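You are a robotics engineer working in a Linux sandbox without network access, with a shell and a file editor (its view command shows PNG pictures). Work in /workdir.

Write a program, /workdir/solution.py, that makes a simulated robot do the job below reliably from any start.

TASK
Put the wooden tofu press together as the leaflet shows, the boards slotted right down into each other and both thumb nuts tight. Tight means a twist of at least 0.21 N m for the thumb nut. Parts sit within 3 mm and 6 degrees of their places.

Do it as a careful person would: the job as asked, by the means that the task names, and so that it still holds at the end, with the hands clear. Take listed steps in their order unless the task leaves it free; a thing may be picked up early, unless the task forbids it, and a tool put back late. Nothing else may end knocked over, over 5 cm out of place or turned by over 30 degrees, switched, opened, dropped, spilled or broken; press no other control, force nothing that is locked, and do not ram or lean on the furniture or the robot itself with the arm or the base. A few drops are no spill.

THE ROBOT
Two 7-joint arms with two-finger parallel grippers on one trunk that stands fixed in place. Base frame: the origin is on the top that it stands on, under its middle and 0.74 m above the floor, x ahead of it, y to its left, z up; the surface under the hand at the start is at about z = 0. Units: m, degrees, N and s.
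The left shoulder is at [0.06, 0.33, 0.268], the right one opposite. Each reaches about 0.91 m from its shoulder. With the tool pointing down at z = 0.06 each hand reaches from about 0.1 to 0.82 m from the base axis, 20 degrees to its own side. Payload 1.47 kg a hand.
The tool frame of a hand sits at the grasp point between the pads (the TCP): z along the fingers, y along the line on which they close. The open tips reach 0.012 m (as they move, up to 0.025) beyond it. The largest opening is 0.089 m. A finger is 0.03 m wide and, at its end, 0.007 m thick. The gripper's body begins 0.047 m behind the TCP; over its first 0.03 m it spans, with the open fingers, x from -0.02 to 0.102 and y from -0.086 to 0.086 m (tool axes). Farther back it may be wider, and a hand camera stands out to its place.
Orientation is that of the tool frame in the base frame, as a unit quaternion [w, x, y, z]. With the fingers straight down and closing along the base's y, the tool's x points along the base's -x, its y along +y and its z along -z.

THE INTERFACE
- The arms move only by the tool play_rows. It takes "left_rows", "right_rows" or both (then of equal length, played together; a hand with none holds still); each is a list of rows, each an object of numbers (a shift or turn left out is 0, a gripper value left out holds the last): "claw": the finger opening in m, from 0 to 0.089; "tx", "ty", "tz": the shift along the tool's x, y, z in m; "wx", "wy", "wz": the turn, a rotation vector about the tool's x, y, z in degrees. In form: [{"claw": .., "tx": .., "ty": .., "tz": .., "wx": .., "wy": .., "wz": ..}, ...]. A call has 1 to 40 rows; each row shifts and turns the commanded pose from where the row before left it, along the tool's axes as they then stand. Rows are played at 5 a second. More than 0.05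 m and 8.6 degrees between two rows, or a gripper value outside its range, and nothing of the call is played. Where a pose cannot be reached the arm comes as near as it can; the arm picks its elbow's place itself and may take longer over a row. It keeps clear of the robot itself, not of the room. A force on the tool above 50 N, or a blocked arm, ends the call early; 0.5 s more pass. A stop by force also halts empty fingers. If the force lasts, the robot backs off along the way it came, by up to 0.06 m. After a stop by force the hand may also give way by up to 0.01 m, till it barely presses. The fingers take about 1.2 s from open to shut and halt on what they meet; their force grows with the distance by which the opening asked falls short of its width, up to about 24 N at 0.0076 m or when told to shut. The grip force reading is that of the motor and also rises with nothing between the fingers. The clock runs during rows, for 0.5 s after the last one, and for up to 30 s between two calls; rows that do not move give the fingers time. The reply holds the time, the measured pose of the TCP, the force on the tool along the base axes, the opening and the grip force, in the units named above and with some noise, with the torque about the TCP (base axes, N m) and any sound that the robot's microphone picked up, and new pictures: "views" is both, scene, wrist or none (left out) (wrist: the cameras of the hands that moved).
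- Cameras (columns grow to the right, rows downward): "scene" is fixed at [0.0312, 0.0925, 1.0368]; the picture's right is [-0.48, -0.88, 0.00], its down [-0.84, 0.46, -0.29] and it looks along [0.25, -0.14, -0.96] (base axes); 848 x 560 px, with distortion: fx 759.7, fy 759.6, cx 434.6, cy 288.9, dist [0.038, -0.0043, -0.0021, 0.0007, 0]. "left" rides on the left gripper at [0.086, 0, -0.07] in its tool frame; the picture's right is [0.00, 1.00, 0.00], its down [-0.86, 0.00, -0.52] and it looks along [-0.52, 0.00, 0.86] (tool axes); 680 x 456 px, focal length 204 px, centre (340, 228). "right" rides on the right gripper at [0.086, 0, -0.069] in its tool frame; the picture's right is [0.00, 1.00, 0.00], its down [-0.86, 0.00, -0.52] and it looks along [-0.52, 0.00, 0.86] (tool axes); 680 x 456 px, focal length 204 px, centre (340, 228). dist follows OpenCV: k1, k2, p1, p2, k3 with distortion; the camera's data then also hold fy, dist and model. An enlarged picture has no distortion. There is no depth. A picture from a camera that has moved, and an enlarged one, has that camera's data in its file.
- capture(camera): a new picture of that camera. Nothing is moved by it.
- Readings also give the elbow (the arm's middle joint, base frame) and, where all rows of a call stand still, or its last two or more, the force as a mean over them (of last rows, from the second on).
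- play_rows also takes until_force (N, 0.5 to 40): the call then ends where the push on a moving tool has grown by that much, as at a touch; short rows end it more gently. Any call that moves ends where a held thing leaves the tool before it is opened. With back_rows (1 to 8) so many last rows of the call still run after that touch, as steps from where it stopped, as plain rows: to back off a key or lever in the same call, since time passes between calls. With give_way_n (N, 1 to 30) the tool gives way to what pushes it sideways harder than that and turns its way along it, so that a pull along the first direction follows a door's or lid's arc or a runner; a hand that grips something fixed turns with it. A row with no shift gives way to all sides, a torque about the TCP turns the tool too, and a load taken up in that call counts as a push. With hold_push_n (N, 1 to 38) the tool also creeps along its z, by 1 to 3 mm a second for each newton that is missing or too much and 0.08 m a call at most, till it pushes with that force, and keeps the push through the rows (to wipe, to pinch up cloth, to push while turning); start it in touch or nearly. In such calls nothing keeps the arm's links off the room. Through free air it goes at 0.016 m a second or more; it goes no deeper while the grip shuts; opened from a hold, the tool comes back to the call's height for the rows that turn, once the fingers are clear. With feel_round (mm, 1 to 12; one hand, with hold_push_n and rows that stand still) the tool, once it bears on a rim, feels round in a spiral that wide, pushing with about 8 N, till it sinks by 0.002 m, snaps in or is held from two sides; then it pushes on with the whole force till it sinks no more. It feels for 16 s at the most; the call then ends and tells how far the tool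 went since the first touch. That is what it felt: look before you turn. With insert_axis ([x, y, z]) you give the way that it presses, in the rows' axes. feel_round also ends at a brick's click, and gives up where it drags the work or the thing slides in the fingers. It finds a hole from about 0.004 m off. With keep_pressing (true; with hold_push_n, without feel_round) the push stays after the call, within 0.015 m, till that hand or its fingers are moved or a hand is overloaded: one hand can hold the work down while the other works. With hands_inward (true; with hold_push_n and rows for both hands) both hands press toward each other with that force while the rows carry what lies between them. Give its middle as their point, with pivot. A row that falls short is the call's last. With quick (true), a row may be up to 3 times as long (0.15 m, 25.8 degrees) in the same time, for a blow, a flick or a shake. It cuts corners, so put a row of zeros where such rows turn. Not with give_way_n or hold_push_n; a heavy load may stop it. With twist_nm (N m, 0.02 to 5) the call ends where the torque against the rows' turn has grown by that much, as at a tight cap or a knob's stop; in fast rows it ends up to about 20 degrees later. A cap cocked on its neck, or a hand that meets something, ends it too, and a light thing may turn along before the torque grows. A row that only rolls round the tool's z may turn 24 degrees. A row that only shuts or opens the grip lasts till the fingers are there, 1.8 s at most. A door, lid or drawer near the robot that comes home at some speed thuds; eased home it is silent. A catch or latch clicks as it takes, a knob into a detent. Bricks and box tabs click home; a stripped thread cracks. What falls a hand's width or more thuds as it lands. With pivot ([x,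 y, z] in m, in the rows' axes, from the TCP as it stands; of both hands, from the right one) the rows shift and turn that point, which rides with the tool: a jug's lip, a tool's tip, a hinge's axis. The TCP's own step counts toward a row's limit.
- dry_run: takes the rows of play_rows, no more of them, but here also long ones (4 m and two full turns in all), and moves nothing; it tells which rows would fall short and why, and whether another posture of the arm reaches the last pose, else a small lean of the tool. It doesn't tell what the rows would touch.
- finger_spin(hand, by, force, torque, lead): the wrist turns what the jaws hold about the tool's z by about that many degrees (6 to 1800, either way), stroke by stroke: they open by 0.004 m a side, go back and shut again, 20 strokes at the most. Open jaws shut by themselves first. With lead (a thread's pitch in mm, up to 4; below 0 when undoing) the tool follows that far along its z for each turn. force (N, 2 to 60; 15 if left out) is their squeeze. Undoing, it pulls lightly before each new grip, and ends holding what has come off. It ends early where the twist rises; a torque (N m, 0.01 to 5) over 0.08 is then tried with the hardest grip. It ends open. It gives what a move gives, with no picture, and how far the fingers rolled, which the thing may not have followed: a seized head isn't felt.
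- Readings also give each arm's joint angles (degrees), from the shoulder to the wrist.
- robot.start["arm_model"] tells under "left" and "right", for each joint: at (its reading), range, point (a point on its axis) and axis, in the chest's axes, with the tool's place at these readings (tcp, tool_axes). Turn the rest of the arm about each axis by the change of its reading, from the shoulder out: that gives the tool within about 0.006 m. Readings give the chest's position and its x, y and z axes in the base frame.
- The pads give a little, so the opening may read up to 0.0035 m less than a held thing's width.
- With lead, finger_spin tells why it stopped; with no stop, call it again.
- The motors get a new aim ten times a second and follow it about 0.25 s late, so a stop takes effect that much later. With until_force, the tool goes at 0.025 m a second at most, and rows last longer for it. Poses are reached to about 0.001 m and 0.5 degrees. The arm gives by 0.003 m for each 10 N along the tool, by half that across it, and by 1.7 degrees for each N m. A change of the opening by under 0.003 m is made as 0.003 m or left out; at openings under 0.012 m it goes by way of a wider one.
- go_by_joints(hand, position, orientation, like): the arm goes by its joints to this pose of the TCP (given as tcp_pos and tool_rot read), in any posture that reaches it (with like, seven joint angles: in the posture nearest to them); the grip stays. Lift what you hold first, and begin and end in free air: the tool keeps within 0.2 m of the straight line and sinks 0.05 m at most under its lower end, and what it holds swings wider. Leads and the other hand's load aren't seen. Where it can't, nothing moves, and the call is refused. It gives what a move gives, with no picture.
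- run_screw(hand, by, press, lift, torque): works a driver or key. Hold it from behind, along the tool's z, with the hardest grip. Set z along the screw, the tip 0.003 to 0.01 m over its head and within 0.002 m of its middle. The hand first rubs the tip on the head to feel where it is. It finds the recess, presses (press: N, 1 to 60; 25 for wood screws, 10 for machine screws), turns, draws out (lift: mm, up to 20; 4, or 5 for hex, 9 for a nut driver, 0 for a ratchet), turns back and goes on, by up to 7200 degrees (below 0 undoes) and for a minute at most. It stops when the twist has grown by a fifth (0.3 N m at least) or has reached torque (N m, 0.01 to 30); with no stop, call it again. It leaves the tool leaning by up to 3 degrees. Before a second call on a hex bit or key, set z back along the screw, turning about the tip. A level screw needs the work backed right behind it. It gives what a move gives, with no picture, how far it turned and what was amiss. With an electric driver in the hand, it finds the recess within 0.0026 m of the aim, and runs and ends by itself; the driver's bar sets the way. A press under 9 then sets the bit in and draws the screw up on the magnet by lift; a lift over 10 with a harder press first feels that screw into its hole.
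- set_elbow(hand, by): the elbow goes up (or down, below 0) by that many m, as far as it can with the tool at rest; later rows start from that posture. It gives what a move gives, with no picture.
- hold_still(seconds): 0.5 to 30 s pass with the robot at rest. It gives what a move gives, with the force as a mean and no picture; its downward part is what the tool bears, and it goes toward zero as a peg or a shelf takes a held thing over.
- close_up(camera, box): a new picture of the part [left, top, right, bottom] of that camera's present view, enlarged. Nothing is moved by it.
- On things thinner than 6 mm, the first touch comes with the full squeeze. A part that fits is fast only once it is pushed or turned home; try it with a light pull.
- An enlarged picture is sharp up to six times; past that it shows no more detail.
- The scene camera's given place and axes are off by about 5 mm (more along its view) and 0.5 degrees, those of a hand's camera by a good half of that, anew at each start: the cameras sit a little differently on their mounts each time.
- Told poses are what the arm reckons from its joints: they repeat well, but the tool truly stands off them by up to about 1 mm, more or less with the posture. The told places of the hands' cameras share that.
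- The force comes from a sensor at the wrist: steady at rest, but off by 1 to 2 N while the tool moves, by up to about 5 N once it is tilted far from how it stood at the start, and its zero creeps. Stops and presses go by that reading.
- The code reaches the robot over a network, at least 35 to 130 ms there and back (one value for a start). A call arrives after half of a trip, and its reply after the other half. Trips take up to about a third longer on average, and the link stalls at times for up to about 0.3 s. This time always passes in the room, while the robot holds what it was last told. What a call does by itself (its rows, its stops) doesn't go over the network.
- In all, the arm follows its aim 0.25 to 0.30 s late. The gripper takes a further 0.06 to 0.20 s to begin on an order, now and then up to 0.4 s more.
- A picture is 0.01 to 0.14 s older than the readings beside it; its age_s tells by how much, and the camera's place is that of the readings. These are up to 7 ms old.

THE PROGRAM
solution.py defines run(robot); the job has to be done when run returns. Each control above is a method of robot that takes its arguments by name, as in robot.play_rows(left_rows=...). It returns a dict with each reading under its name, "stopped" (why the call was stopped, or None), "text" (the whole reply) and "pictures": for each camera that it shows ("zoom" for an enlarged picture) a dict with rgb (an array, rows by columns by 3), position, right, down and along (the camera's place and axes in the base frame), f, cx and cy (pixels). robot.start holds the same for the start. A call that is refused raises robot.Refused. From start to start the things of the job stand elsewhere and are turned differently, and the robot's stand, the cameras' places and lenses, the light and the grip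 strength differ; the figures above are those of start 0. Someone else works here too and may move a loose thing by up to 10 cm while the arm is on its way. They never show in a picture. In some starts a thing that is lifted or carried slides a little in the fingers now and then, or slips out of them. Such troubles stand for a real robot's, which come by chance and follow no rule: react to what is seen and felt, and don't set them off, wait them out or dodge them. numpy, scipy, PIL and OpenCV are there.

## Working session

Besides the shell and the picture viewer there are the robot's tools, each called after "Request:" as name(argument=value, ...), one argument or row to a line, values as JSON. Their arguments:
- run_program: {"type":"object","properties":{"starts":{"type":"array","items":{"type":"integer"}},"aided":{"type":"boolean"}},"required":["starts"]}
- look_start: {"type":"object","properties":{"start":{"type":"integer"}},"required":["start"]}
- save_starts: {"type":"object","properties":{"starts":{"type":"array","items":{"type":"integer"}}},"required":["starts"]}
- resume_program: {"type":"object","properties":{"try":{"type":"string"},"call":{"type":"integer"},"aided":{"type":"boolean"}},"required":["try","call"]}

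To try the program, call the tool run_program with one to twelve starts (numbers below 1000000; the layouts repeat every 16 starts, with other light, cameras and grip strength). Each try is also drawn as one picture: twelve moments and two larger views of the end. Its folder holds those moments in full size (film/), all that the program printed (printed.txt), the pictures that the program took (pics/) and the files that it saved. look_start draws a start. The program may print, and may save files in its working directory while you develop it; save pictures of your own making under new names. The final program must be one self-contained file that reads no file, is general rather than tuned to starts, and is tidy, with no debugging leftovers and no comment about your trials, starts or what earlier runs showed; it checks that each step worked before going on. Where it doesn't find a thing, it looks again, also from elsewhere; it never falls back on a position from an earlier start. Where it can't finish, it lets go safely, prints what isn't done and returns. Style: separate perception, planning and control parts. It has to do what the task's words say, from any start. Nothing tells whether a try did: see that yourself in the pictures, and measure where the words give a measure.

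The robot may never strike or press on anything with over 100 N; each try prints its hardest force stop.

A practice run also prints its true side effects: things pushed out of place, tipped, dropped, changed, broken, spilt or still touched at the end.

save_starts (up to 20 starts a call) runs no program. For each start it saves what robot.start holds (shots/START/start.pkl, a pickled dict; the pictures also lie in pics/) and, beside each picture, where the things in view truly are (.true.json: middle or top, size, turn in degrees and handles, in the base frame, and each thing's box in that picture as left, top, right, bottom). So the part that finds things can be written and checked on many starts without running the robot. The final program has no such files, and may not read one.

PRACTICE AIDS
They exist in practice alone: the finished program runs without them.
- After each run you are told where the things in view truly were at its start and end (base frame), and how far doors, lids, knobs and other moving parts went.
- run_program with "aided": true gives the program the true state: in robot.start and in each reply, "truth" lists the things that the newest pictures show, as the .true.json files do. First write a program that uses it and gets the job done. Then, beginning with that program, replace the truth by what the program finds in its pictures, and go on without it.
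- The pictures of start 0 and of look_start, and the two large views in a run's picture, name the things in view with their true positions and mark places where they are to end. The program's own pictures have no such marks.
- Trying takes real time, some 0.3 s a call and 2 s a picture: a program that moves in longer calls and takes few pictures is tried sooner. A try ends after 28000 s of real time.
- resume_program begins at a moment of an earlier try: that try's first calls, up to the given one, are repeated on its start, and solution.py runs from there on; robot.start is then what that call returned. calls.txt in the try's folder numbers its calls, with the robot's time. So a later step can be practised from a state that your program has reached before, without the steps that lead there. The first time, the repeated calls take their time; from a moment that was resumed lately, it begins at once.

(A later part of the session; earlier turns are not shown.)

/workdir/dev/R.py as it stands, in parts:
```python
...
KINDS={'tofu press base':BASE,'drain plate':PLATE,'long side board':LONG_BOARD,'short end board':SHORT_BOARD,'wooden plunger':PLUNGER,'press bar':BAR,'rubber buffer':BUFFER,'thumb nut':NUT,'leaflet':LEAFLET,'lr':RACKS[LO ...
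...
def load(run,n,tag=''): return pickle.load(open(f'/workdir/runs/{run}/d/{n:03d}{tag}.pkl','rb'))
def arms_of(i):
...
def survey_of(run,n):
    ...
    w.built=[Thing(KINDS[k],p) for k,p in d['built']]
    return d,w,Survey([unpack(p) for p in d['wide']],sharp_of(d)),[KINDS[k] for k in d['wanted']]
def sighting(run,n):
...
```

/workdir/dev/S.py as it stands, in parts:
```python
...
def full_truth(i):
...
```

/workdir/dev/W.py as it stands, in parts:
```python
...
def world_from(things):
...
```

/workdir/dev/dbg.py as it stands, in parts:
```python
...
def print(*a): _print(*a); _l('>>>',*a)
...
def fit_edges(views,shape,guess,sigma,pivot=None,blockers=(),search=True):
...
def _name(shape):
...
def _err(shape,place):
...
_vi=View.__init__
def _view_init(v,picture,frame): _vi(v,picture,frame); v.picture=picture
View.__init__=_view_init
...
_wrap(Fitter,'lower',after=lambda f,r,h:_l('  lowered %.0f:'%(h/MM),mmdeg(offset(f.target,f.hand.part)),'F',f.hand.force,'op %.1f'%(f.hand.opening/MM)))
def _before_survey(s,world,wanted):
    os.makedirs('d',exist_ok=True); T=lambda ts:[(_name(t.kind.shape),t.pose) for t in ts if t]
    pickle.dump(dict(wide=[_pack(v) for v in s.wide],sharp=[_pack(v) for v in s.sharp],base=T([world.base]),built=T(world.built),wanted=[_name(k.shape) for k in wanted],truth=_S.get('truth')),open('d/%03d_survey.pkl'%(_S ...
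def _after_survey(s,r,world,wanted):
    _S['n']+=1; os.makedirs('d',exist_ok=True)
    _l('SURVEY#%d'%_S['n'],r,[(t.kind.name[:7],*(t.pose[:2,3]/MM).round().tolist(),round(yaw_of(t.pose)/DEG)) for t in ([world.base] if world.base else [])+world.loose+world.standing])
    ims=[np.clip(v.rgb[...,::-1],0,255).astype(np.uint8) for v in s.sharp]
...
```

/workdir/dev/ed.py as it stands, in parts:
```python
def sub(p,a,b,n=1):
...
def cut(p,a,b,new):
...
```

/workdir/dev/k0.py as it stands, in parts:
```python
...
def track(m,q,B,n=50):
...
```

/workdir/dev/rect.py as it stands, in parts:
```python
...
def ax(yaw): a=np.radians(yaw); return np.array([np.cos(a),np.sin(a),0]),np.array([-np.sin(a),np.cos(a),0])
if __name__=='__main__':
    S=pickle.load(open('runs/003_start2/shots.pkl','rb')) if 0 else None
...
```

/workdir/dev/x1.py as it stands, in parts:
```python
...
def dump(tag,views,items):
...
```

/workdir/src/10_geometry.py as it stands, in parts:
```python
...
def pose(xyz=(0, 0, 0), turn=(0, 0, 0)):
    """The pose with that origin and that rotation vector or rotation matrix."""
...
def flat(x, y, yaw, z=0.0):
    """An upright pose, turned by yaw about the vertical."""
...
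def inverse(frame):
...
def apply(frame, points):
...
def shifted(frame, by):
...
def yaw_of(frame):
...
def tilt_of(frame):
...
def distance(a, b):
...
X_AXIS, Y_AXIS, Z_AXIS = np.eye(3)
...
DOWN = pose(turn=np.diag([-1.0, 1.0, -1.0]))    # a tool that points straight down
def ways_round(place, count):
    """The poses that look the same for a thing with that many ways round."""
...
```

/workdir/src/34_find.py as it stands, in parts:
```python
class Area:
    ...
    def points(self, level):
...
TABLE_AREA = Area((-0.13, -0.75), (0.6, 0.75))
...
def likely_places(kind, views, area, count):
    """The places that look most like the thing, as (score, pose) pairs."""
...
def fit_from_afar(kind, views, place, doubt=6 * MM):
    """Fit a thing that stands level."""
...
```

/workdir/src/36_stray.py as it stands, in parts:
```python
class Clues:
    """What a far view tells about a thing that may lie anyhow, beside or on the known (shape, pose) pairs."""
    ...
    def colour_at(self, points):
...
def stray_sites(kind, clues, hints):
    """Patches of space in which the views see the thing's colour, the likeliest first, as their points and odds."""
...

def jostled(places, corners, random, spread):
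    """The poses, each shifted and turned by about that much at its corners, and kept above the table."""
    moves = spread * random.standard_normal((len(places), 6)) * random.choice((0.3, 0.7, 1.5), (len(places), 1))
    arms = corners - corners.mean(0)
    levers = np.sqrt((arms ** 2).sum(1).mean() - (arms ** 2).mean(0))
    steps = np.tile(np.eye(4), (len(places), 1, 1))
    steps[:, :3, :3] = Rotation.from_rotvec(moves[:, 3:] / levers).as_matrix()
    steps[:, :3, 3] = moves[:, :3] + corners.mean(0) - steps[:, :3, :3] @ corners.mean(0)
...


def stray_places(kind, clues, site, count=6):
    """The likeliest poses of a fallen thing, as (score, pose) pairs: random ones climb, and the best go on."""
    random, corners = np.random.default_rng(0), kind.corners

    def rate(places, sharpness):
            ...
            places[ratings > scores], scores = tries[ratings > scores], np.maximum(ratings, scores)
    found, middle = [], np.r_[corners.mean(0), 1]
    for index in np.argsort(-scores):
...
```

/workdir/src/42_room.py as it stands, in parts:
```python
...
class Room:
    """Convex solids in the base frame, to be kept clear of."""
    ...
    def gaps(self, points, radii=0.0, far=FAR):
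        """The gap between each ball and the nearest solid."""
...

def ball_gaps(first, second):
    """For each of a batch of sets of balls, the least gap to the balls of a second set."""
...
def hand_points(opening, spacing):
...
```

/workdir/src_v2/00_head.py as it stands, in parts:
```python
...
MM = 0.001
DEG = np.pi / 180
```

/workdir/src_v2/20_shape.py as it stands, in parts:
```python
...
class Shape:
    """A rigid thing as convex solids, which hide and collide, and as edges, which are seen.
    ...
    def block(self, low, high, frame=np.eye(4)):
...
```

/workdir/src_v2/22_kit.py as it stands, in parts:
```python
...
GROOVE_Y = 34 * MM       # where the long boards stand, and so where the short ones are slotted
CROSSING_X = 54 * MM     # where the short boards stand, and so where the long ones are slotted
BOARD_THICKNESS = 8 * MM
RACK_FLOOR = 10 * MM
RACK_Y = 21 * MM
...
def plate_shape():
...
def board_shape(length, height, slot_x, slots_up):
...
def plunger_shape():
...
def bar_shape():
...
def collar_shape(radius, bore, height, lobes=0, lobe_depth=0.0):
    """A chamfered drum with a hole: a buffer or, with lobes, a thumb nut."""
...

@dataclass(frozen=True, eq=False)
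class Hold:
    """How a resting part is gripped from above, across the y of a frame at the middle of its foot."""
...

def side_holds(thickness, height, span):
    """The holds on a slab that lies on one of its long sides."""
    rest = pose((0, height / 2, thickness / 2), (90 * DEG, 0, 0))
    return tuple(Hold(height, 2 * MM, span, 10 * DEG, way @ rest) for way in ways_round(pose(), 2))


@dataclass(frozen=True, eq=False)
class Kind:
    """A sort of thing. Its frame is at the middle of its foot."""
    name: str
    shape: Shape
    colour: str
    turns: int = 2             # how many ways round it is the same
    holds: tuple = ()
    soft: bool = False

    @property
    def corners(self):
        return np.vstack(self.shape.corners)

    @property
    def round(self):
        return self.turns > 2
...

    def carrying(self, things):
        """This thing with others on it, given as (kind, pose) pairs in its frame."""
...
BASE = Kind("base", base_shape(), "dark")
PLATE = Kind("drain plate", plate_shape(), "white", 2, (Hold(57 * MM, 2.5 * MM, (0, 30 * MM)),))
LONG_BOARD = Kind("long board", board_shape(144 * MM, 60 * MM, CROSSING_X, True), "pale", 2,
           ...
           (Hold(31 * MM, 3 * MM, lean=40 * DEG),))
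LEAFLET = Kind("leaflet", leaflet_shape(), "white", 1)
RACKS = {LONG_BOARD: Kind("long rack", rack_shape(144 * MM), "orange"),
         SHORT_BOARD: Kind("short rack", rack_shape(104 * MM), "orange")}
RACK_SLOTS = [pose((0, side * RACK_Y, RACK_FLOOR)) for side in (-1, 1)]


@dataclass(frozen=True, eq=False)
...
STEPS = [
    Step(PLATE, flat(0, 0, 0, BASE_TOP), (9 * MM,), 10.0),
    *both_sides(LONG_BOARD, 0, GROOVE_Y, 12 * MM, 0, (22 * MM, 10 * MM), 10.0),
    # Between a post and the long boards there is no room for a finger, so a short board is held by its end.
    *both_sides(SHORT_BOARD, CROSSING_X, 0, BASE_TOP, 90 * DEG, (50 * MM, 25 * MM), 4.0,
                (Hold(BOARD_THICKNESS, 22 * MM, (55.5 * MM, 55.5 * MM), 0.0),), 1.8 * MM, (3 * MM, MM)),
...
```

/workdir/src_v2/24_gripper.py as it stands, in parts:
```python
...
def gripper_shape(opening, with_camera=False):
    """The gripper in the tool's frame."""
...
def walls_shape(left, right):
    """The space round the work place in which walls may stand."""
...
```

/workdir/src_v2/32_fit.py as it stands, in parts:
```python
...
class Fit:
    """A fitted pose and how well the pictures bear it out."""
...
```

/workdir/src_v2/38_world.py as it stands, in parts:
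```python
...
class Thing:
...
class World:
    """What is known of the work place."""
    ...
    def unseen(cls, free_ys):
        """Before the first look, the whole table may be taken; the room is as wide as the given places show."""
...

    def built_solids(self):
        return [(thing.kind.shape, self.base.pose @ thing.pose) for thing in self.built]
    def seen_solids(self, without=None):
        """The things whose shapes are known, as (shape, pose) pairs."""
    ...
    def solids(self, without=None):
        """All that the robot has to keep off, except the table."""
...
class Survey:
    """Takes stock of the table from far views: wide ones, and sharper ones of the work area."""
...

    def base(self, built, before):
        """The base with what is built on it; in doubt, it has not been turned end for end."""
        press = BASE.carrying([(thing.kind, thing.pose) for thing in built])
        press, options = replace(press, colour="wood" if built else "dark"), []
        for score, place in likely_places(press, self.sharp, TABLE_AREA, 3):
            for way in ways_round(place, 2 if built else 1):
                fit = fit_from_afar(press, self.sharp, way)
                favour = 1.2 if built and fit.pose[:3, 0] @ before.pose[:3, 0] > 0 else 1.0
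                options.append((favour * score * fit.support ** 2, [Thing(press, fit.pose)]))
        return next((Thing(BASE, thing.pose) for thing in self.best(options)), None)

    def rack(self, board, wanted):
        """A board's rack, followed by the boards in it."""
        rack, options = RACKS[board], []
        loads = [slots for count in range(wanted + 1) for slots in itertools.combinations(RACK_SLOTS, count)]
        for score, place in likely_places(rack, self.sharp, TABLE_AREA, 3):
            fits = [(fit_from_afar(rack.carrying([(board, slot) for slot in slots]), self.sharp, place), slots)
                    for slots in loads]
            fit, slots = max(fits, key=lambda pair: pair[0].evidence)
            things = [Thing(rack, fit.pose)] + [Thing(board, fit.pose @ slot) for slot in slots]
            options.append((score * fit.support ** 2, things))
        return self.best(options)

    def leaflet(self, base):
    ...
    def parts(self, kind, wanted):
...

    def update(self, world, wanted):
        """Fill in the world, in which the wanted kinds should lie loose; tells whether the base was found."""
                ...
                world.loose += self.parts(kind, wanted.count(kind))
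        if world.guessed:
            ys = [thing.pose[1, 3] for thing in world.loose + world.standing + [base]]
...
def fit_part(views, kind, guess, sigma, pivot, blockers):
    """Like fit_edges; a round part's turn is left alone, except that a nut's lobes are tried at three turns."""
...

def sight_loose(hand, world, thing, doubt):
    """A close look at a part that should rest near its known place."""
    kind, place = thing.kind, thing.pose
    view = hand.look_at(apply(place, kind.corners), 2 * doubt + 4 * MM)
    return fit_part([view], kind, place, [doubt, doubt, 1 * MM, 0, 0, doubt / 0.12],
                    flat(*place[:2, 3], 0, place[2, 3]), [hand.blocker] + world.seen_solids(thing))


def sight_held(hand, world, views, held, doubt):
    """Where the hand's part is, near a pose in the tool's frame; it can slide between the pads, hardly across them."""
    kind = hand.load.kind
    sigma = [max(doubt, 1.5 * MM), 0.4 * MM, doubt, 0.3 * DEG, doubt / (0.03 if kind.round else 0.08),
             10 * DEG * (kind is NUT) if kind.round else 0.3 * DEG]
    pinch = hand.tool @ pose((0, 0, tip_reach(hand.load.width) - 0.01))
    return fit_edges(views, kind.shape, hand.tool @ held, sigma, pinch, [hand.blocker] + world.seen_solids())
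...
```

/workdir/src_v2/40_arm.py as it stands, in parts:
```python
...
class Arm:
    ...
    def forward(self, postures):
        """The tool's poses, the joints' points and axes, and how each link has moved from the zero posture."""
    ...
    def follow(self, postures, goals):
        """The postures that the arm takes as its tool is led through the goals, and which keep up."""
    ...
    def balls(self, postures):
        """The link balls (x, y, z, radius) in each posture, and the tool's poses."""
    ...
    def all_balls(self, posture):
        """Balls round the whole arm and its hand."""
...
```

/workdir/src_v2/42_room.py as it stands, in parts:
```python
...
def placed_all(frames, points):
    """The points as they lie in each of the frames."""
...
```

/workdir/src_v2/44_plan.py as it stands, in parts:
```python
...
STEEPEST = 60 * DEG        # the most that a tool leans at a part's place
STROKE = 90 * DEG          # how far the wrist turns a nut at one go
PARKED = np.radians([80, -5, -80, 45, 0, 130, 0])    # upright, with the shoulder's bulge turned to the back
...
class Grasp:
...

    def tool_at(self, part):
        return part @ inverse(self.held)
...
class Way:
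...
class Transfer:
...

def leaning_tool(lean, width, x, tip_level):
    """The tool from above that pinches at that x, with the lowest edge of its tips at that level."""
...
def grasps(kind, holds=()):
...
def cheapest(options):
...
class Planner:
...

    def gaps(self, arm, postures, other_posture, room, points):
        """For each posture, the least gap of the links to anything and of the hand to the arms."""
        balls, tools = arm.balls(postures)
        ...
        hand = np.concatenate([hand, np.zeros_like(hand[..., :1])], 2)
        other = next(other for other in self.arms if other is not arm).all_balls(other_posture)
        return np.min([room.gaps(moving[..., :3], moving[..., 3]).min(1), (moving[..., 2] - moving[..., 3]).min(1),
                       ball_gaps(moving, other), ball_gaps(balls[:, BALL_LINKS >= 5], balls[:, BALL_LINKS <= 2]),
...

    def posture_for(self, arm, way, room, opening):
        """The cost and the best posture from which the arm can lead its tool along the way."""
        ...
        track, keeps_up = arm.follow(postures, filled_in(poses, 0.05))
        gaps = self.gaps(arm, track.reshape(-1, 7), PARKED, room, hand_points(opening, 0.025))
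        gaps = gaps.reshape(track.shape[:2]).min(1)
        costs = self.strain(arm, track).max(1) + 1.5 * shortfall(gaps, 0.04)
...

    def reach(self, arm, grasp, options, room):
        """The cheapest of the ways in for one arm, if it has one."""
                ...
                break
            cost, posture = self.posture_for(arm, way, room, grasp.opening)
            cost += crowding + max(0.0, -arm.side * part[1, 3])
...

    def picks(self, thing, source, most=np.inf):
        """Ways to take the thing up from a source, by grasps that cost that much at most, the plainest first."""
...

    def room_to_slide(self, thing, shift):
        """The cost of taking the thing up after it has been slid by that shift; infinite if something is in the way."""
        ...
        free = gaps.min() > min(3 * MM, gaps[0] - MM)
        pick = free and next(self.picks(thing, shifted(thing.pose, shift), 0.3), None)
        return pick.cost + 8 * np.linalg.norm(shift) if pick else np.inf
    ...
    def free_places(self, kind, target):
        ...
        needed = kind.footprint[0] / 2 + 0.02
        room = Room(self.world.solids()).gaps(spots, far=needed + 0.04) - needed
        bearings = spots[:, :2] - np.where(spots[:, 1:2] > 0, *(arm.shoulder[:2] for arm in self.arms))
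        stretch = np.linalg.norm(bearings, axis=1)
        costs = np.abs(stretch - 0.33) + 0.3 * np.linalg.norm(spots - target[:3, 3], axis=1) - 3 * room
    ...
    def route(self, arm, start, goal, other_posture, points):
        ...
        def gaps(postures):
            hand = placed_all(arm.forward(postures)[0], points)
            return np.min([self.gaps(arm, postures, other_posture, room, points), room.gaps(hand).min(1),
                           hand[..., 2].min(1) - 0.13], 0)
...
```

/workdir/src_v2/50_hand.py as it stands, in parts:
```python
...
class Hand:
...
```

View /workdir/pics/a.png

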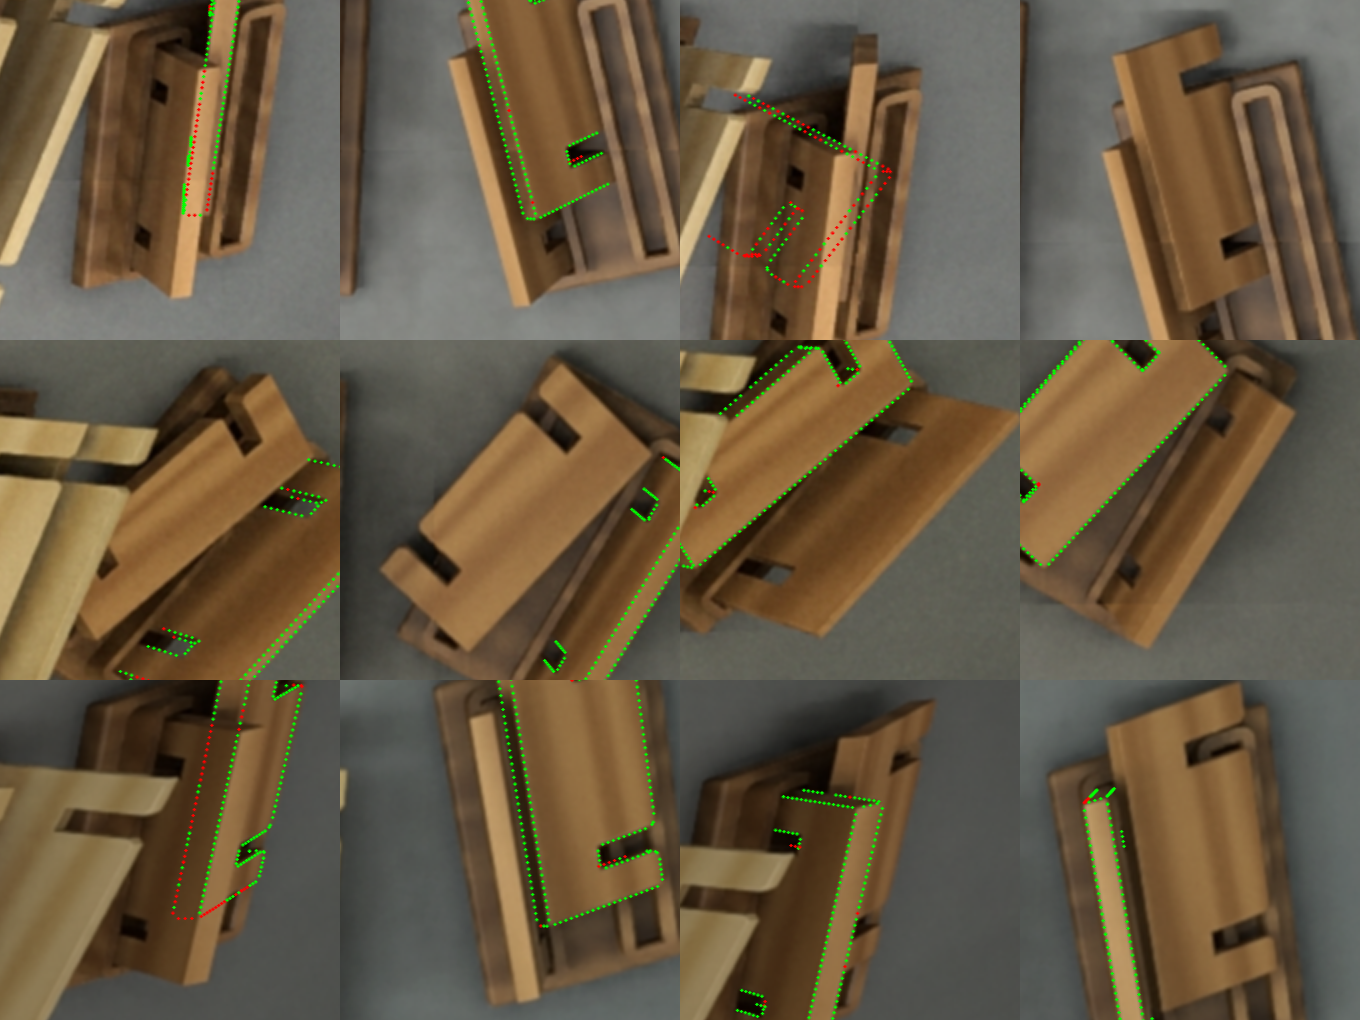

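```bash
cd /workdir; python3 - <<'E'
exec(open('/workdir/dev/ed.py').read())
# ---------------- kit
sub('22_kit.py','''    holds: tuple = ()
    soft: bool = False
''','''    holds: tuple = ()
    side_holds: tuple = ()     # on its top and foot; from these, the other hand has to take it over
    flips: bool = False        # it is the same upside down
    soft: bool = False
''')
sub('22_kit.py','''    @property
    def round(self):''','''    @property
    def middle(self):
        return Z_AXIS * self.corners[:, 2].max() / 2

    @property
    def round(self):''')
sub('22_kit.py','''    def carrying(self, things):''','''    def right_way_up(self, place):
        return place @ pose(2 * self.middle, (np.pi, 0, 0)) if self.flips and place[2, 2] < 0 else place

    def carrying(self, things):''')
cut('22_kit.py','def side_holds(','@dataclass(frozen=True, eq=False)\nclass Kind','''def side_holds(thickness, height, span):
    """The holds on a slab that lies on one of its long sides."""
    rest = pose((0, height / 2, thickness / 2), (90 * DEG, 0, 0))
    return tuple(Hold(height, 2 * MM, span, 10 * DEG, way @ rest) for way in ways_round(pose(), 2))


def board_holds(height, span, length):
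    """A firm hold on a board, and a slight one for when something lies against it."""
    return (Hold(BOARD_THICKNESS, height - 25 * MM, (0, span)),
            Hold(BOARD_THICKNESS, height - 13 * MM, (0, length / 2), 40 * DEG, cost=3))


def collar_holds(width, height):
    """The holds on a round part that stands or that lies on its side."""
    rest = pose((-height / 2, 0, width / 2), (0, 90 * DEG, 0))
    return (Hold(width, 3 * MM, lean=40 * DEG),
            *(Hold(width, width / 2 - 8 * MM, (0, 0), 50 * DEG, way @ rest, 3) for way in ways_round(pose(), 2)))


''')
cut('22_kit.py','PLATE = Kind(','LEAFLET = Kind','''PLATE = Kind("drain plate", plate_shape(), "white", 2, (Hold(57 * MM, 2.5 * MM, (0, 30 * MM)),), flips=True)
LONG_BOARD = Kind("long board", board_shape(144 * MM, 60 * MM, CROSSING_X, True), "pale", 2,
                  board_holds(60 * MM, 25 * MM, 144 * MM), side_holds(BOARD_THICKNESS, 60 * MM, (20 * MM, 35 * MM)))
SHORT_BOARD = Kind("short board", board_shape(104 * MM, 50 * MM, GROOVE_Y, False), "orange", 2,
                   board_holds(50 * MM, 40 * MM, 104 * MM), side_holds(BOARD_THICKNESS, 50 * MM, (10 * MM, 35 * MM)))
PLUNGER = Kind("plunger", plunger_shape(), "pale", 2,
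               (Hold(22 * MM, 41 * MM, (0, 10 * MM)), Hold(60 * MM, 14 * MM, (0, 0), 45 * DEG, flat(0, 0, 90 * DEG), 3)))
BAR = Kind("press bar", bar_shape(), "dark", 2, (Hold(28 * MM, 2.5 * MM, (0, 30 * MM)),),
           side_holds(28 * MM, 14 * MM, (30 * MM, 50 * MM)), flips=True)
BUFFER = Kind("buffer", collar_shape(11 * MM, 4.6 * MM, 16 * MM), "green", 16, collar_holds(22 * MM, 16 * MM),
              flips=True, soft=True)
NUT = Kind("thumb nut", collar_shape(16 * MM, 4.35 * MM, 18 * MM, 8, 0.065), "black", 8, collar_holds(31 * MM, 18 * MM),
           flips=True)
''')
sub('22_kit.py','''RACK_SLOTS = [pose((0, side * RACK_Y, RACK_FLOOR)) for side in (-1, 1)]
''','''RACK_SLOTS = [pose((0, side * RACK_Y, RACK_FLOOR)) for side in (-1, 1)]
SLOT_LEANS = [pose((0, side * 2 * MM, MM), (side * 18 * DEG, 0, 0)) for side in (-1, 1)]    # a knocked board's poses
''')
# ---------------- stray
sub('36_stray.py','def stray_places(kind, clues, site, count=6):\n    """The likeliest poses of a fallen thing, as (score, pose) pairs: random ones climb, and the best go on."""\n    random, corners = np.random.default_rng(0), kind.corners\n','def stray_places(kind, clues, site, random):\n    """The likeliest poses of a fallen thing at a site: random ones climb, and the best go on."""\n    corners = kind.corners\n')
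cut('36_stray.py','    found, middle =',None,'''    places = places[np.argsort(-scores)]
    cells = np.rint(placed_all(places, kind.middle[None])[:, 0] / (6 * MM))
    return places[np.sort(np.unique(cells, axis=0, return_index=True)[1])[:16]]


def find_stray(kind, views, known, guesses, hints):
    """The best fit of a thing in any pose: at one of the guessed poses, or else at a site near the hinted places."""
    clues, random, room = [Clues(view, kind, known) for view in views], np.random.default_rng(0), Room(known)
    sigma = 4 * MM / np.r_[1, 1, 1, levers_of(kind.corners)]
    sigma[3:] = np.minimum(sigma[3:], 7 * DEG)

    def merit(fit):
        skin = apply(fit.pose, clues[0].skin)
        possible = np.median(room.gaps(skin)) > -MM and skin[:, 2].min() > -4 * MM
        return possible * fit.evidence * np.mean([clue.colour_at(skin[None]) for clue in clues])

    def refined(place):
        return fit_edges(views, kind.shape, place, sigma, place @ pose(kind.middle), known)

    best = Fit(pose())
    searches = (stray_places(kind, clues, site, random) for site in stray_sites(kind, clues, hints))
    for places in itertools.chain([guesses], itertools.islice(searches, 3)):
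        best = max([best, *map(refined, places)], key=merit)
        for _ in range(12 * (merit(best) > 0)):
            best = max(best, refined(jostled(best.pose[None], kind.corners, random, 5 * MM)[0]), key=merit)
        if best.quality > 0.85:
            break
    return replace(best, pose=kind.right_way_up(best.pose))
''')
sub('36_stray.py','''    arms = corners - corners.mean(0)
    levers = np.sqrt((arms ** 2).sum(1).mean() - (arms ** 2).mean(0))
''','')
sub('36_stray.py','/ levers)','/ levers_of(corners))')
sub('36_stray.py','def jostled','''def levers_of(points):
    """How far the points typically lie from each of the axes through their middle."""
    return np.sqrt(points.var(0).sum() - points.var(0))


def jostled''')
# Room is needed by perception too
s=open('src/42_room.py').read(); i=s.index('def ball_gaps')
open('src/21_room.py','w').write(s[:i]); open('src/42_room.py','w').write(s[i:])
# ---------------- survey
cut('38_world.py','    def base(self, built, before):','    def rack(self','''    def base(self, built, before):
        """The base with what is built on it; in doubt, it has not been turned end for end."""
        press = BASE.carrying([(thing.kind, thing.pose) for thing in built])
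        press, options = replace(press, colour="wood" if built else "dark"), []
        for score, place in likely_places(press, self.sharp, TABLE_AREA, 3):
            for way in ways_round(place, 2 if built else 1):
                fit = fit_from_afar(press, self.sharp, way)
                favour = 1.2 if built and fit.pose[:3, 0] @ before.pose[:3, 0] > 0 else 1.0
                options.append((favour * score * fit.support ** 2, [Thing(press, fit.pose)]))
        return next((Thing(BASE, self.aligned(press, thing.pose)) for thing in self.best(options)), None)

    def aligned(self, kind, place):
        """Shift the cameras till they agree on a thing's place; gives that place, midway between their own."""
        fits = [fit_from_afar(kind, [view], place) for view in self.bare]
        if min(fit.support for fit in fits) < 0.5:
            return place
        middle = np.mean([fit.pose[:3, 3] for fit in fits], 0)
        for fit, sharp, bare in zip(fits, self.sharp, self.bare):
            sharp.frame = bare.frame = shifted(bare.frame, middle - fit.pose[:3, 3])
        return pose(middle, place[:3, :3])

''')
cut('38_world.py','    def update(self, world, wanted):','        if world.guessed:','''    def strays(self, world, kind, wanted, guesses, hints):
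        """Look for parts of that kind in any pose, where one is missing or does not look level."""
        racks = [thing.pose for thing in world.standing if thing.kind is RACKS.get(kind)]
        guesses = guesses + [rack @ slot @ lean for rack in racks for slot in RACK_SLOTS for lean in SLOT_LEANS]
        things = [thing for thing in world.loose if thing.kind is kind]
        for thing in things + [None] * (wanted - len(things)):
            known, level = world.seen_solids(thing), Fit(pose())
            if thing:
                level = fit_part(self.bare, kind, thing.pose, [2 * MM, 2 * MM, MM, 0, 0, DEG], None, known)
            if level.quality < 0.75:
                fit = find_stray(kind, self.bare, known, guesses + [level.pose] * bool(thing), hints)
                if fit.quality > 0.6 and fit.evidence > 1.3 * max(level.evidence, 0) + 30:
                    world.loose = [other for other in world.loose if other is not thing] + [Thing(kind, fit.pose)]

    def update(self, world, wanted, hints):
        """Fill in the world, in which the wanted kinds should lie loose; tells whether the base was found.

        The first of them may have fallen, near one of the hinted places.
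        """
        base, before = self.base(world.built, world.base), world.loose + world.standing
        if not base:
            return False
        world.base, world.standing, world.loose = base, self.leaflet(base), []
        for board, rack in RACKS.items():
            things = self.rack(board, wanted.count(board)) or [thing for thing in before if thing.kind is rack]
            world.standing += things[:1]
            world.loose += things[1:]
        for kind in (PLUNGER, BAR, PLATE, BUFFER, NUT):
            if kind in wanted:
                world.loose += self.parts(kind, wanted.count(kind))
        for kind in wanted[:1]:
            guesses = [thing.pose for thing in before if thing.kind is kind]
            hints = hints + guesses + [base.pose]
            guesses += [base.pose @ step.seat for step in STEPS[len(world.built):] if step.kind is kind]
            self.strays(world, kind, wanted.count(kind), guesses, hints)
''')
cut('38_world.py','def sight_loose','def sight_held','''def sight_loose(hand, world, thing, doubt):
    """A close look at a part that should rest near its known place; it has tipped only if that fits clearly better."""
    kind, place, blockers = thing.kind, thing.pose, [hand.blocker] + world.seen_solids(thing)
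    views = [hand.look_at(apply(place, kind.corners), 2 * doubt + 4 * MM)]
    pivot = pose(apply(place, kind.middle))
    fit = fit_part(views, kind, place, [doubt, doubt, 1 * MM, 0, 0, doubt / 0.12], pivot, blockers)
    if fit.quality > 0.85:
        return fit
    tipped = fit_edges(views, kind.shape, place, doubt / np.array([1, 1, 1.5, 0.07, 0.07, 0.12]), pivot, blockers)
    possible = apply(tipped.pose, kind.corners)[:, 2].min() > -2 * MM
    return tipped if possible and tipped.quality > fit.quality + 0.12 else fit


''')
s=open('dev/dbg.py').read()
s=s.replace("def _before_survey(s,world,wanted):","def _before_survey(s,world,wanted,hints):").replace("def _after_survey(s,r,world,wanted):","def _after_survey(s,r,world,wanted,hints):")
s=s.replace("wanted=[_name(k.shape) for k in wanted],","wanted=[_name(k.shape) for k in wanted],hints=hints,loose=T(world.loose),standing=T(world.standing),")
s=s.replace("round(yaw_of(t.pose)/DEG)) for t in","round(yaw_of(t.pose)/DEG),*(['z%.0f t%.0f'%(t.pose[2,3]/MM,tilt_of(t.pose)/DEG),_err(t.kind.shape,t.pose)] if tilt_of(t.pose)>.01 else [])) for t in")
s=s.replace("def _view_init(v,picture,frame): _vi(v,picture,frame); v.picture=picture","def _view_init(v,picture,frame): _vi(v,picture,frame); v.picture={k:picture[k] for k in ('f','cx','cy')}; v.picture['rgb']=np.clip(picture['rgb'],0,255).astype(np.uint8)")
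open('dev/dbg.py','w').write(s)
s=open('dev/R.py').read()
s=s.replace("    return d,w,Survey(","    w.loose=[Thing(KINDS[k],p) for k,p in d.get('loose',[])]; w.standing=[Thing(KINDS[k],p) for k,p in d.get('standing',[])]\n    return d,w,Survey(")
open('dev/R.py','w').write(s)
E
cat > dev/survey_test.py <<'E'
exec(open('/workdir/dev/R.py').read())
import builtins
_fs=find_stray; calls=[]
def find_stray(*a):
    f=_fs(*a); calls.append('%s q%.2f ev%.0f t%.0f'%(a[0].name[:5],f.quality,f.evidence,tilt_of(f.pose)/DEG)); return f
for i in map(int,sys.argv[1:]):
    if i==11: continue
    w=world_from(full_truth(i)); T0=time.time(); wide,til=scan(i); w2=World(w.walls,Shape()); S=Survey(wide,til); calls.clear()
    S.update(w2,[st.kind for st in STEPS],[])
    err=[(min([distance(t.pose,u.pose) for u in [w2.base]+w2.loose+w2.standing if u.kind is t.kind]+[9]),t.kind.name) for t in [w.base]+w.loose+w.standing if t.kind is not LEAFLET]
    q=['%s %.2f'%(t.kind.name[:3],f.quality) for t in w2.loose for f in [fit_part(S.bare,t.kind,t.pose,[2*MM,2*MM,MM,0,0,DEG],None,w2.seen_solids(t))] if f.quality<.8]
    print(i,'worst %.1f %s mean %.1f'%(max(err)[0]*1e3,max(err)[1],np.mean([e[0] for e in err])*1e3),'n',len(w2.loose),len(w2.standing),'clutter',len(w2.clutter.corners),'%.0fs'%(time.time()-T0),q,calls,flush=True)
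E
export OMP_NUM_THREADS=1; python3 dev/survey_test.py 0 1 2 3 4 5 6 7 > /tmp/a.txt 2>&1 & python3 dev/survey_test.py 8 9 10 12 13 14 15 > /tmp/b.txt 2>&1; wait; cat /tmp/a.txt /tmp/b.txt
```

```text
0 worst 3.4 short board mean 2.6 n 11 3 clutter 21 10s ['sho 0.78'] []
1 worst 4.7 base mean 3.4 n 11 3 clutter 19 9s ['plu 0.66', 'pre 0.78'] []
2 worst 4.4 thumb nut mean 2.6 n 11 3 clutter 25 10s ['dra 0.79', 'thu 0.79', 'thu 0.80'] []
3 worst 3.2 short board mean 2.1 n 11 3 clutter 15 10s ['lon 0.71', 'lon 0.77', 'sho 0.78', 'plu 0.65', 'pre 0.73', 'thu 0.69', 'thu 0.79'] []
4 worst 2.4 long board mean 1.7 n 11 3 clutter 28 10s ['pre 0.74', 'buf 0.77'] []
5 worst 4.0 press bar mean 3.3 n 11 3 clutter 18 11s ['thu 0.80'] []
6 worst 2.3 thumb nut mean 1.8 n 11 3 clutter 23 28s ['dra 0.74'] ['drain q0.81 ev294 t1']
7 worst 2.1 plunger mean 1.4 n 11 3 clutter 22 10s [] []
8 worst 2.8 drain plate mean 2.0 n 11 3 clutter 15 10s ['dra 0.78', 'buf 0.79', 'thu 0.76'] []
9 worst 4.6 short board mean 3.4 n 11 3 clutter 34 10s ['pre 0.75', 'dra 0.75'] []
10 worst 2.2 drain plate mean 1.3 n 11 3 clutter 18 10s [] []
12 worst 2.6 short board mean 1.7 n 11 3 clutter 25 10s ['sho 0.78', 'thu 0.76'] []
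13 worst 2.0 buffer mean 1.2 n 11 3 clutter 26 10s ['dra 0.79', 'thu 0.80'] []
14 worst 2.8 press bar mean 1.4 n 11 3 clutter 23 11s ['plu 0.76', 'buf 0.80', 'thu 0.78'] []
15 worst 2.2 long board mean 1.9 n 11 3 clutter 32 11s ['sho 0.69', 'buf 0.76', 'thu 0.79', 'thu 0.79'] []
```

```bash
cd /workdir; sed -i 's/if level.quality < 0.75:/if level.quality < 0.7:/' src/38_world.py; cat > dev/stray_test.py <<'E'
exec(open('/workdir/dev/R.py').read())
CASES=[('036_start33',4,SHORT_BOARD),('036_start35',-3,LONG_BOARD),('036_start38',4,PLATE),('036_start38',13,SHORT_BOARD),('036_start38',16,LONG_BOARD),('036_start43',7,SHORT_BOARD),('036_start43',10,LONG_BOARD),('036_start47',4,LONG_BOARD),('036_start47',10,SHORT_BOARD),('035_start57',64,SHORT_BOARD),('035_start57',84,SHORT_BOARD),('035_start57',85,SHORT_BOARD),('035_start57',90,SHORT_BOARD)]
for i in map(int,sys.argv[1:]):
    run,n,k=CASES[i]; ns=[int(f.split('/')[-1][:3]) for f in sorted(glob.glob(f'runs/{run}/d/*survey.pkl'))]; n=ns[n] if n<0 else n
    d,w0,S,wanted=survey_of(run,1); S.update(w0,wanted,[])
    d,w,S,wanted=survey_of(run,n); w.loose,w.standing=w0.loose,w0.standing; wanted.sort(key=lambda x:x is not k); t0=time.time()
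    S.update(w,wanted,[]); pickle.dump(dict(run=run,base=w.base.pose,**{a:[(next(n for n,kk in KINDS.items() if kk is t.kind),t.pose) for t in getattr(w,a)] for a in('loose','standing','built')},clutter=w.clutter.corners,kind=next(n for n,kk in KINDS.items() if kk is k)),open(f'/tmp/world{i}.pkl','wb'))
    name=next(n for n,kk in KINDS.items() if kk is k)
    print(i,run,n,k.name,'true tilts',[t['tilt'] for t in d['truth'] if t['name']==name],'found',[(round(tilt_of(t.pose)/DEG),err(d,t.pose,name).tolist()) for t in w.loose if t.kind is k],'racks',[t.kind.name[:5] for t in w.standing],'%.0fs'%(time.time()-t0),flush=True)
E
export OMP_NUM_THREADS=1; python3 dev/stray_test.py 0 1 2 3 4 5 6 > /tmp/a.txt 2>&1 & python3 dev/stray_test.py 7 8 9 10 11 12 > /tmp/b.txt 2>&1; wait; cat /tmp/a.txt /tmp/b.txt
```

```text
0 036_start33 4 short board true tilts [18, 41] found [(18, [0.9, 3.7, -2.5]), (41, [1.1, 3.8, -0.1])] racks ['leafl', 'long ', 'short'] 18s
1 036_start35 10 long board true tilts [17, 0] found [(0, [-1.8, -1.6, -0.1]), (18, [-1.4, -1.9, -1.8])] racks ['leafl', 'long ', 'short'] 17s
2 036_start38 4 drain plate true tilts [13] found [(12, [1.0, -0.2, -0.4])] racks ['leafl', 'long ', 'short'] 11s
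3 036_start38 13 short board true tilts [90, 18] found [(17, [-1.4, -0.2, -0.5]), (90, [1.3, -0.1, -0.2])] racks ['leafl', 'long ', 'short'] 18s
4 036_start38 16 long board true tilts [56, 17] found [(56, [-0.8, 0.2, -1.0]), (16, [-0.9, 0.4, -0.7])] racks ['leafl', 'long ', 'short'] 19s
5 036_start43 7 short board true tilts [93, 0] found [(0, [1.1, 0.8, -0.0]), (93, [0.3, -1.4, 2.8])] racks ['leafl', 'long ', 'short'] 16s
6 036_start43 10 long board true tilts [0, 39] found [(0, [0.1, 1.6, -0.0]), (39, [0.7, 2.3, -0.5])] racks ['leafl', 'long ', 'short'] 17s
7 036_start47 4 long board true tilts [0, 18] found [(0, [1.3, -1.1, -0.0]), (18, [1.3, -0.4, 0.4])] racks ['leafl', 'long ', 'short'] 11s
8 036_start47 10 short board true tilts [18, 71] found [(17, [2.1, -0.9, 0.3]), (71, [-0.7, 1.9, 0.1])] racks ['leafl', 'long ', 'short'] 18s
9 035_start57 64 short board true tilts [0, 6] found [(3, [2.4, 3.8, 0.7]), (8, [2.6, 4.3, 0.8])] racks ['leafl', 'long ', 'short'] 11s
10 035_start57 84 short board true tilts [0, 6] found [(7, [2.9, 4.0, 0.8])] racks ['leafl', 'long ', 'short'] 10s
11 035_start57 85 short board true tilts [0, 6] found [(18, [15.0, -50.3, -0.7])] racks ['leafl', 'long ', 'short'] 27s
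12 035_start57 90 short board true tilts [0, 56] found [] racks ['leafl', 'long ', 'short'] 27s
```

```bash
cd /workdir; python3 - <<'E'
exec(open('/workdir/dev/ed.py').read())
sub('38_world.py','fit.quality > 0.6 and','fit.quality > 0.68 and')
sub('38_world.py','''    def built_solids(self):''','''    def after(self, steps):
        """The world as it will be when these further steps are done."""
        used = {step.kind for step in steps} - {STEPS[len(self.built) + len(steps)].kind}
        return replace(self, built=self.built + [Thing(step.kind, step.seat) for step in steps],
                       loose=[thing for thing in self.loose if thing.kind not in used])

    def built_solids(self):''')
# ---- planner
sub('44_plan.py','''    def tool_at(self, part):''','''    @property
    def sideways(self):
        """Whether the fingers are on the part's top and foot."""
        return abs(self.held[1, 2]) > 0.7

    def tool_at(self, part):''')
sub('44_plan.py','''def leaning_tool(''','''@dataclass
class Handover:
    """The posture in which one arm holds a part out, and how the other one takes it."""
    cost: float
    posture: np.ndarray
    transfer: Transfer


def leaning_tool(''')
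sub('44_plan.py','''    def gaps(self, arm, postures, other_posture, room, points):
        """For each posture, the least gap of the links to anything and of the hand to the arms."""''','''    def other(self, arm):
        return self.arms[1 - self.arms.index(arm)]

    def gaps(self, arm, postures, other, room, points):
        """For each posture, the least gap of the links to anything and of the hand to the arm and the other's balls."""''')
sub('44_plan.py','''        other = next(other for other in self.arms if other is not arm).all_balls(other_posture)
''','')
sub('44_plan.py','def posture_for(self, arm, way, room, opening):','def posture_for(self, arm, way, room, opening, other_posture=PARKED):')
sub('44_plan.py','''        gaps = self.gaps(arm, track.reshape(-1, 7), PARKED, room, hand_points(opening, 0.025))
''','''        other = self.other(arm).balls(other_posture[None])[0][0]
        gaps = self.gaps(arm, track.reshape(-1, 7), other, room, hand_points(opening, 0.025))
''')
sub('44_plan.py','def reach(self, arm, grasp, options, room):','def reach(self, arm, grasp, options, room, other_posture=PARKED):')
sub('44_plan.py','self.posture_for(arm, way, room, grasp.opening)','self.posture_for(arm, way, room, grasp.opening, other_posture)')
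sub('44_plan.py','''        room = Room(self.world.solids())

        def gaps(postures):''','''        room, other = Room(self.world.solids()), self.other(arm).all_balls(other_posture)

        def gaps(postures):''')
sub('44_plan.py','self.gaps(arm, postures, other_posture, room, points), room','self.gaps(arm, postures, other, room, points), room')
cut('44_plan.py','    def picks(self','    def room_to_slide','''    def picks(self, thing, source, holds=(), most=np.inf):
        """Ways to take the thing up from a source, by grasps that cost that much at most, the plainest first."""
        room = Room(self.world.solids(thing))
        for grasp in itertools.takewhile(lambda grasp: grasp.cost < most, grasps(thing.kind, holds)):
            options = self.ways_in(grasp, ways_round(source, thing.kind.turns), room, pick_way)
            for arm in self.arms:
                pick = self.reach(arm, grasp, options, room)
                if pick:
                    yield Transfer(grasp.cost + pick.cost, arm, thing, grasp, pick)

    def taking_over(self, arm, grasp, posture):
        """How the other arm takes the part that this one holds out in that posture, if it can."""
        tool, taker = arm.forward(posture[None])[0][0], self.other(arm)
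        thing, best = Thing(grasp.kind, tool @ grasp.held), None
        room = Room(self.world.solids() + [(gripper_shape(round(grasp.opening, 3), True), tool)])
        for other in grasps(grasp.kind, grasp.kind.holds[:1]):
            if best and other.cost > best.cost - 0.5:
                break
            options = self.ways_in(other, ways_round(thing.pose, 2), room, pick_way, 8 * MM, False)
            pick = self.reach(taker, other, options, room, posture)
            best = cheapest([best, pick and Transfer(other.cost + pick.cost, taker, thing, other, pick)])
        return best

    def handover(self, arm, grasp):
        """How the arm hands over a part that it holds sideways: the two tools meet in a V, well above the table."""
        room = Room(self.world.solids())
        for y, yaw, way in itertools.product((0.0, -0.08, 0.08), (0, -25 * DEG, 25 * DEG), ways_round(DOWN, 2)):
            tool = flat(0.3, y, yaw, HANDOVER_LEVEL) @ pose(turn=(-arm.side * 45 * DEG, 0, 0)) @ way
            if (tool @ grasp.held)[2, 2] > 0:
                way = Way([tool @ pose((0, 0, -PICK_HOVER))], [tool])
                cost, posture = self.posture_for(arm, way, room, grasp.opening)
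                posture = arm.follow(posture[None], [tool])[0][0, 0] if np.isfinite(cost) else None
                transfer = posture is not None and self.taking_over(arm, grasp, posture)
                if transfer:
                    return Handover(cost + transfer.cost, posture, transfer)
        return None

    def sideways_pick(self, thing):
        """The way to take up a thing that lies on its side, so that the other hand can take it over."""
        picks = self.picks(thing, thing.pose, thing.kind.side_holds) if thing.kind.side_holds else ()
        return next((pick for pick in sorted(itertools.islice(picks, 60), key=lambda pick: pick.cost)
                     if self.handover(pick.arm, pick.grasp)), None)

''')
sub('44_plan.py','''        pick = free and next(self.picks(thing, shifted(thing.pose, shift), 0.3), None)''','''        holds = thing.kind.holds + thing.kind.side_holds
        pick = free and next(self.picks(thing, shifted(thing.pose, shift), holds, 0.3), None)''')
sub('44_plan.py','STROKE = 90','HANDOVER_LEVEL = 0.3\nSTROKE = 90')
sub('44_plan.py','8 * MM, False)','8 * MM)')
E
cat > dev/stray_plan.py <<'E'
exec(open('/workdir/dev/R.py').read())
def world_of(i):
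    d=pickle.load(open(f'/tmp/world{i}.pkl','rb')); w=World.unseen([.3,-.3]); w.base=Thing(BASE,d['base']); w.clutter=Shape()
    for c in d['clutter']: w.clutter.block(c.min(0),c.max(0))
    for a in('loose','standing','built'): setattr(w,a,[Thing(KINDS[n],p) for n,p in d[a]])
    ys=[t.pose[1,3] for t in w.loose+w.standing]; w.walls=walls_shape(max(.55,max(ys)+.2),min(-.48,min(ys)-.2))
    k=KINDS[d['kind']]; w=w.after(STEPS[len(w.built):[s.kind for s in STEPS].index(k)]) if not w.built else w
    return w,k,Planner(arms_of(int(d['run'][-2:])),w)
def show(p): return p and '%s c%.1f g%s'%('L' if p.arm.side>0 else 'R',p.cost,np.r_[inverse(p.grasp.held)[:3,3]/MM].round())
if __name__=='__main__':
  for i in map(int,sys.argv[1:]):
    w,k,P=world_of(i)
    for t in [t for t in w.loose if t.kind is k and tilt_of(t.pose)>.02]:
        t0=time.time(); a=next(P.picks(t,t.pose),None); t1=time.time(); b=P.sideways_pick(t); t2=time.time()
        h=b and P.handover(b.arm,b.grasp)
        print(i,k.name,'tilt %.0f'%(tilt_of(t.pose)/DEG),'upright',show(a),'%.0fs'%(t1-t0),'side',show(b),'%.0fs'%(t2-t1),h and (show(h.transfer),'%.1f'%h.cost,np.degrees(h.posture).round(),np.degrees(h.transfer.pick.posture).round()),flush=True)
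E
export OMP_NUM_THREADS=1; timeout 500 python3 dev/stray_plan.py 0 1 2 3  > /tmp/a.txt 2>&1 & timeout 500 python3 dev/stray_plan.py 4 5 6 7 8 > /tmp/b.txt 2>&1; wait; cat /tmp/a.txt /tmp/b.txt
```

```text
0 short board tilt 18 upright L c2.9 g[-35.   0.  50.] 0s side None 0s None
0 short board tilt 41 upright L c2.9 g[39.  0. 51.] 0s side None 0s None
1 long board tilt 18 upright L c0.2 g[ 0.  0. 60.] 0s side None 0s None
2 drain plate tilt 12 upright None 1s side None 0s None
3 short board tilt 17 upright R c0.0 g[ 0.  0. 50.] 0s side None 0s None
4 long board tilt 56 upright None 3s side None 0s None
4 long board tilt 16 upright R c3.1 g[ 0.  0. 72.] 1s side None 0s None
```

```bash
cd /workdir; cat > /tmp/h.py <<'E'
__name__='x'; exec(open('/workdir/dev/stray_plan.py').read())
w,k,P=world_of(3); t=[t for t in w.loose if t.kind is k][-1]
t0=time.time(); ps=list(itertools.islice(P.picks(t,t.pose,k.side_holds),12)); print([show(p) for p in ps],time.time()-t0)
room=Room(w.solids())
for p in ps[:4]:
  arm,grasp=p.arm,p.grasp
  for way in ways_round(DOWN,2):
    tool=flat(.3,0,0,HANDOVER_LEVEL)@pose(turn=(-arm.side*45*DEG,0,0))@way
    if (tool@grasp.held)[2,2]>0:
        t0=time.time(); cost,posture=P.posture_for(arm,Way([tool@pose((0,0,-PICK_HOVER))],[tool]),room,grasp.opening)
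        print(show(p),tool[:3,2],tool[:3,0],cost,posture is not None and np.degrees(posture).round(),'%.2f'%(time.time()-t0))
        thing=Thing(k,tool@grasp.held); r2=Room(w.solids()+[(gripper_shape(round(grasp.opening,3),True),tool)]); t0=time.time()
        ok=[(g,o) for g in grasps(k,k.holds[:1]) for o in [P.ways_in(g,ways_round(thing.pose,2),r2,pick_way,8*MM)] if np.isfinite(o[0][0])]
        print('   ',len(ok),len(grasps(k,k.holds[:1])),[(round(g.cost+o[0][0],1),np.r_[inverse(g.held)[0,3]/MM].round()) for g,o in ok[:5]],'%.1f'%(time.time()-t0))
E
OMP_NUM_THREADS=1 timeout 300 python3 /tmp/h.py
```

```text
['R c2.4 g[-16.  22.  25.]', 'R c2.4 g[-16.  22.  25.]', 'R c2.4 g[-11.  23.  25.]', 'R c2.4 g[-21.  22.  25.]', 'R c2.3 g[-21.  22.  25.]', 'R c2.2 g[-16.  23.  25.]', 'R c2.2 g[-16.  23.  25.]', 'R c2.4 g[-30.  21.  25.]', 'R c2.3 g[-30.  21.  25.]', 'R c2.3 g[-26.  22.  25.]', 'R c2.3 g[-26.  22.  25.]', 'R c2.2 g[-21.  23.  25.]'] 0.9642302989959717
R c2.4 g[-16.  22.  25.] [ 0.     0.707 -0.707] [-1.  0.  0.] 0.12177873994844653 [  59.  -46.  -20.  149.   26.   46. -153.] 0.02
    0 442 [] 1.3
R c2.4 g[-16.  22.  25.] [ 0.     0.707 -0.707] [1. 0. 0.] 0.020695135674997055 [ 56. -45. -18. 149.  28.  47.  25.] 0.03
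    0 442 [] 1.2
R c2.4 g[-11.  23.  25.] [ 0.     0.707 -0.707] [1. 0. 0.] 0.020695135674997055 [ 56. -45. -18. 149.  28.  47.  25.] 0.03
    0 442 [] 1.1
R c2.4 g[-21.  22.  25.] [ 0.     0.707 -0.707] [1. 0. 0.] 0.020695135674997055 [ 56. -45. -18. 149.  28.  47.  25.] 0.03
    0 442 [] 1.3
```

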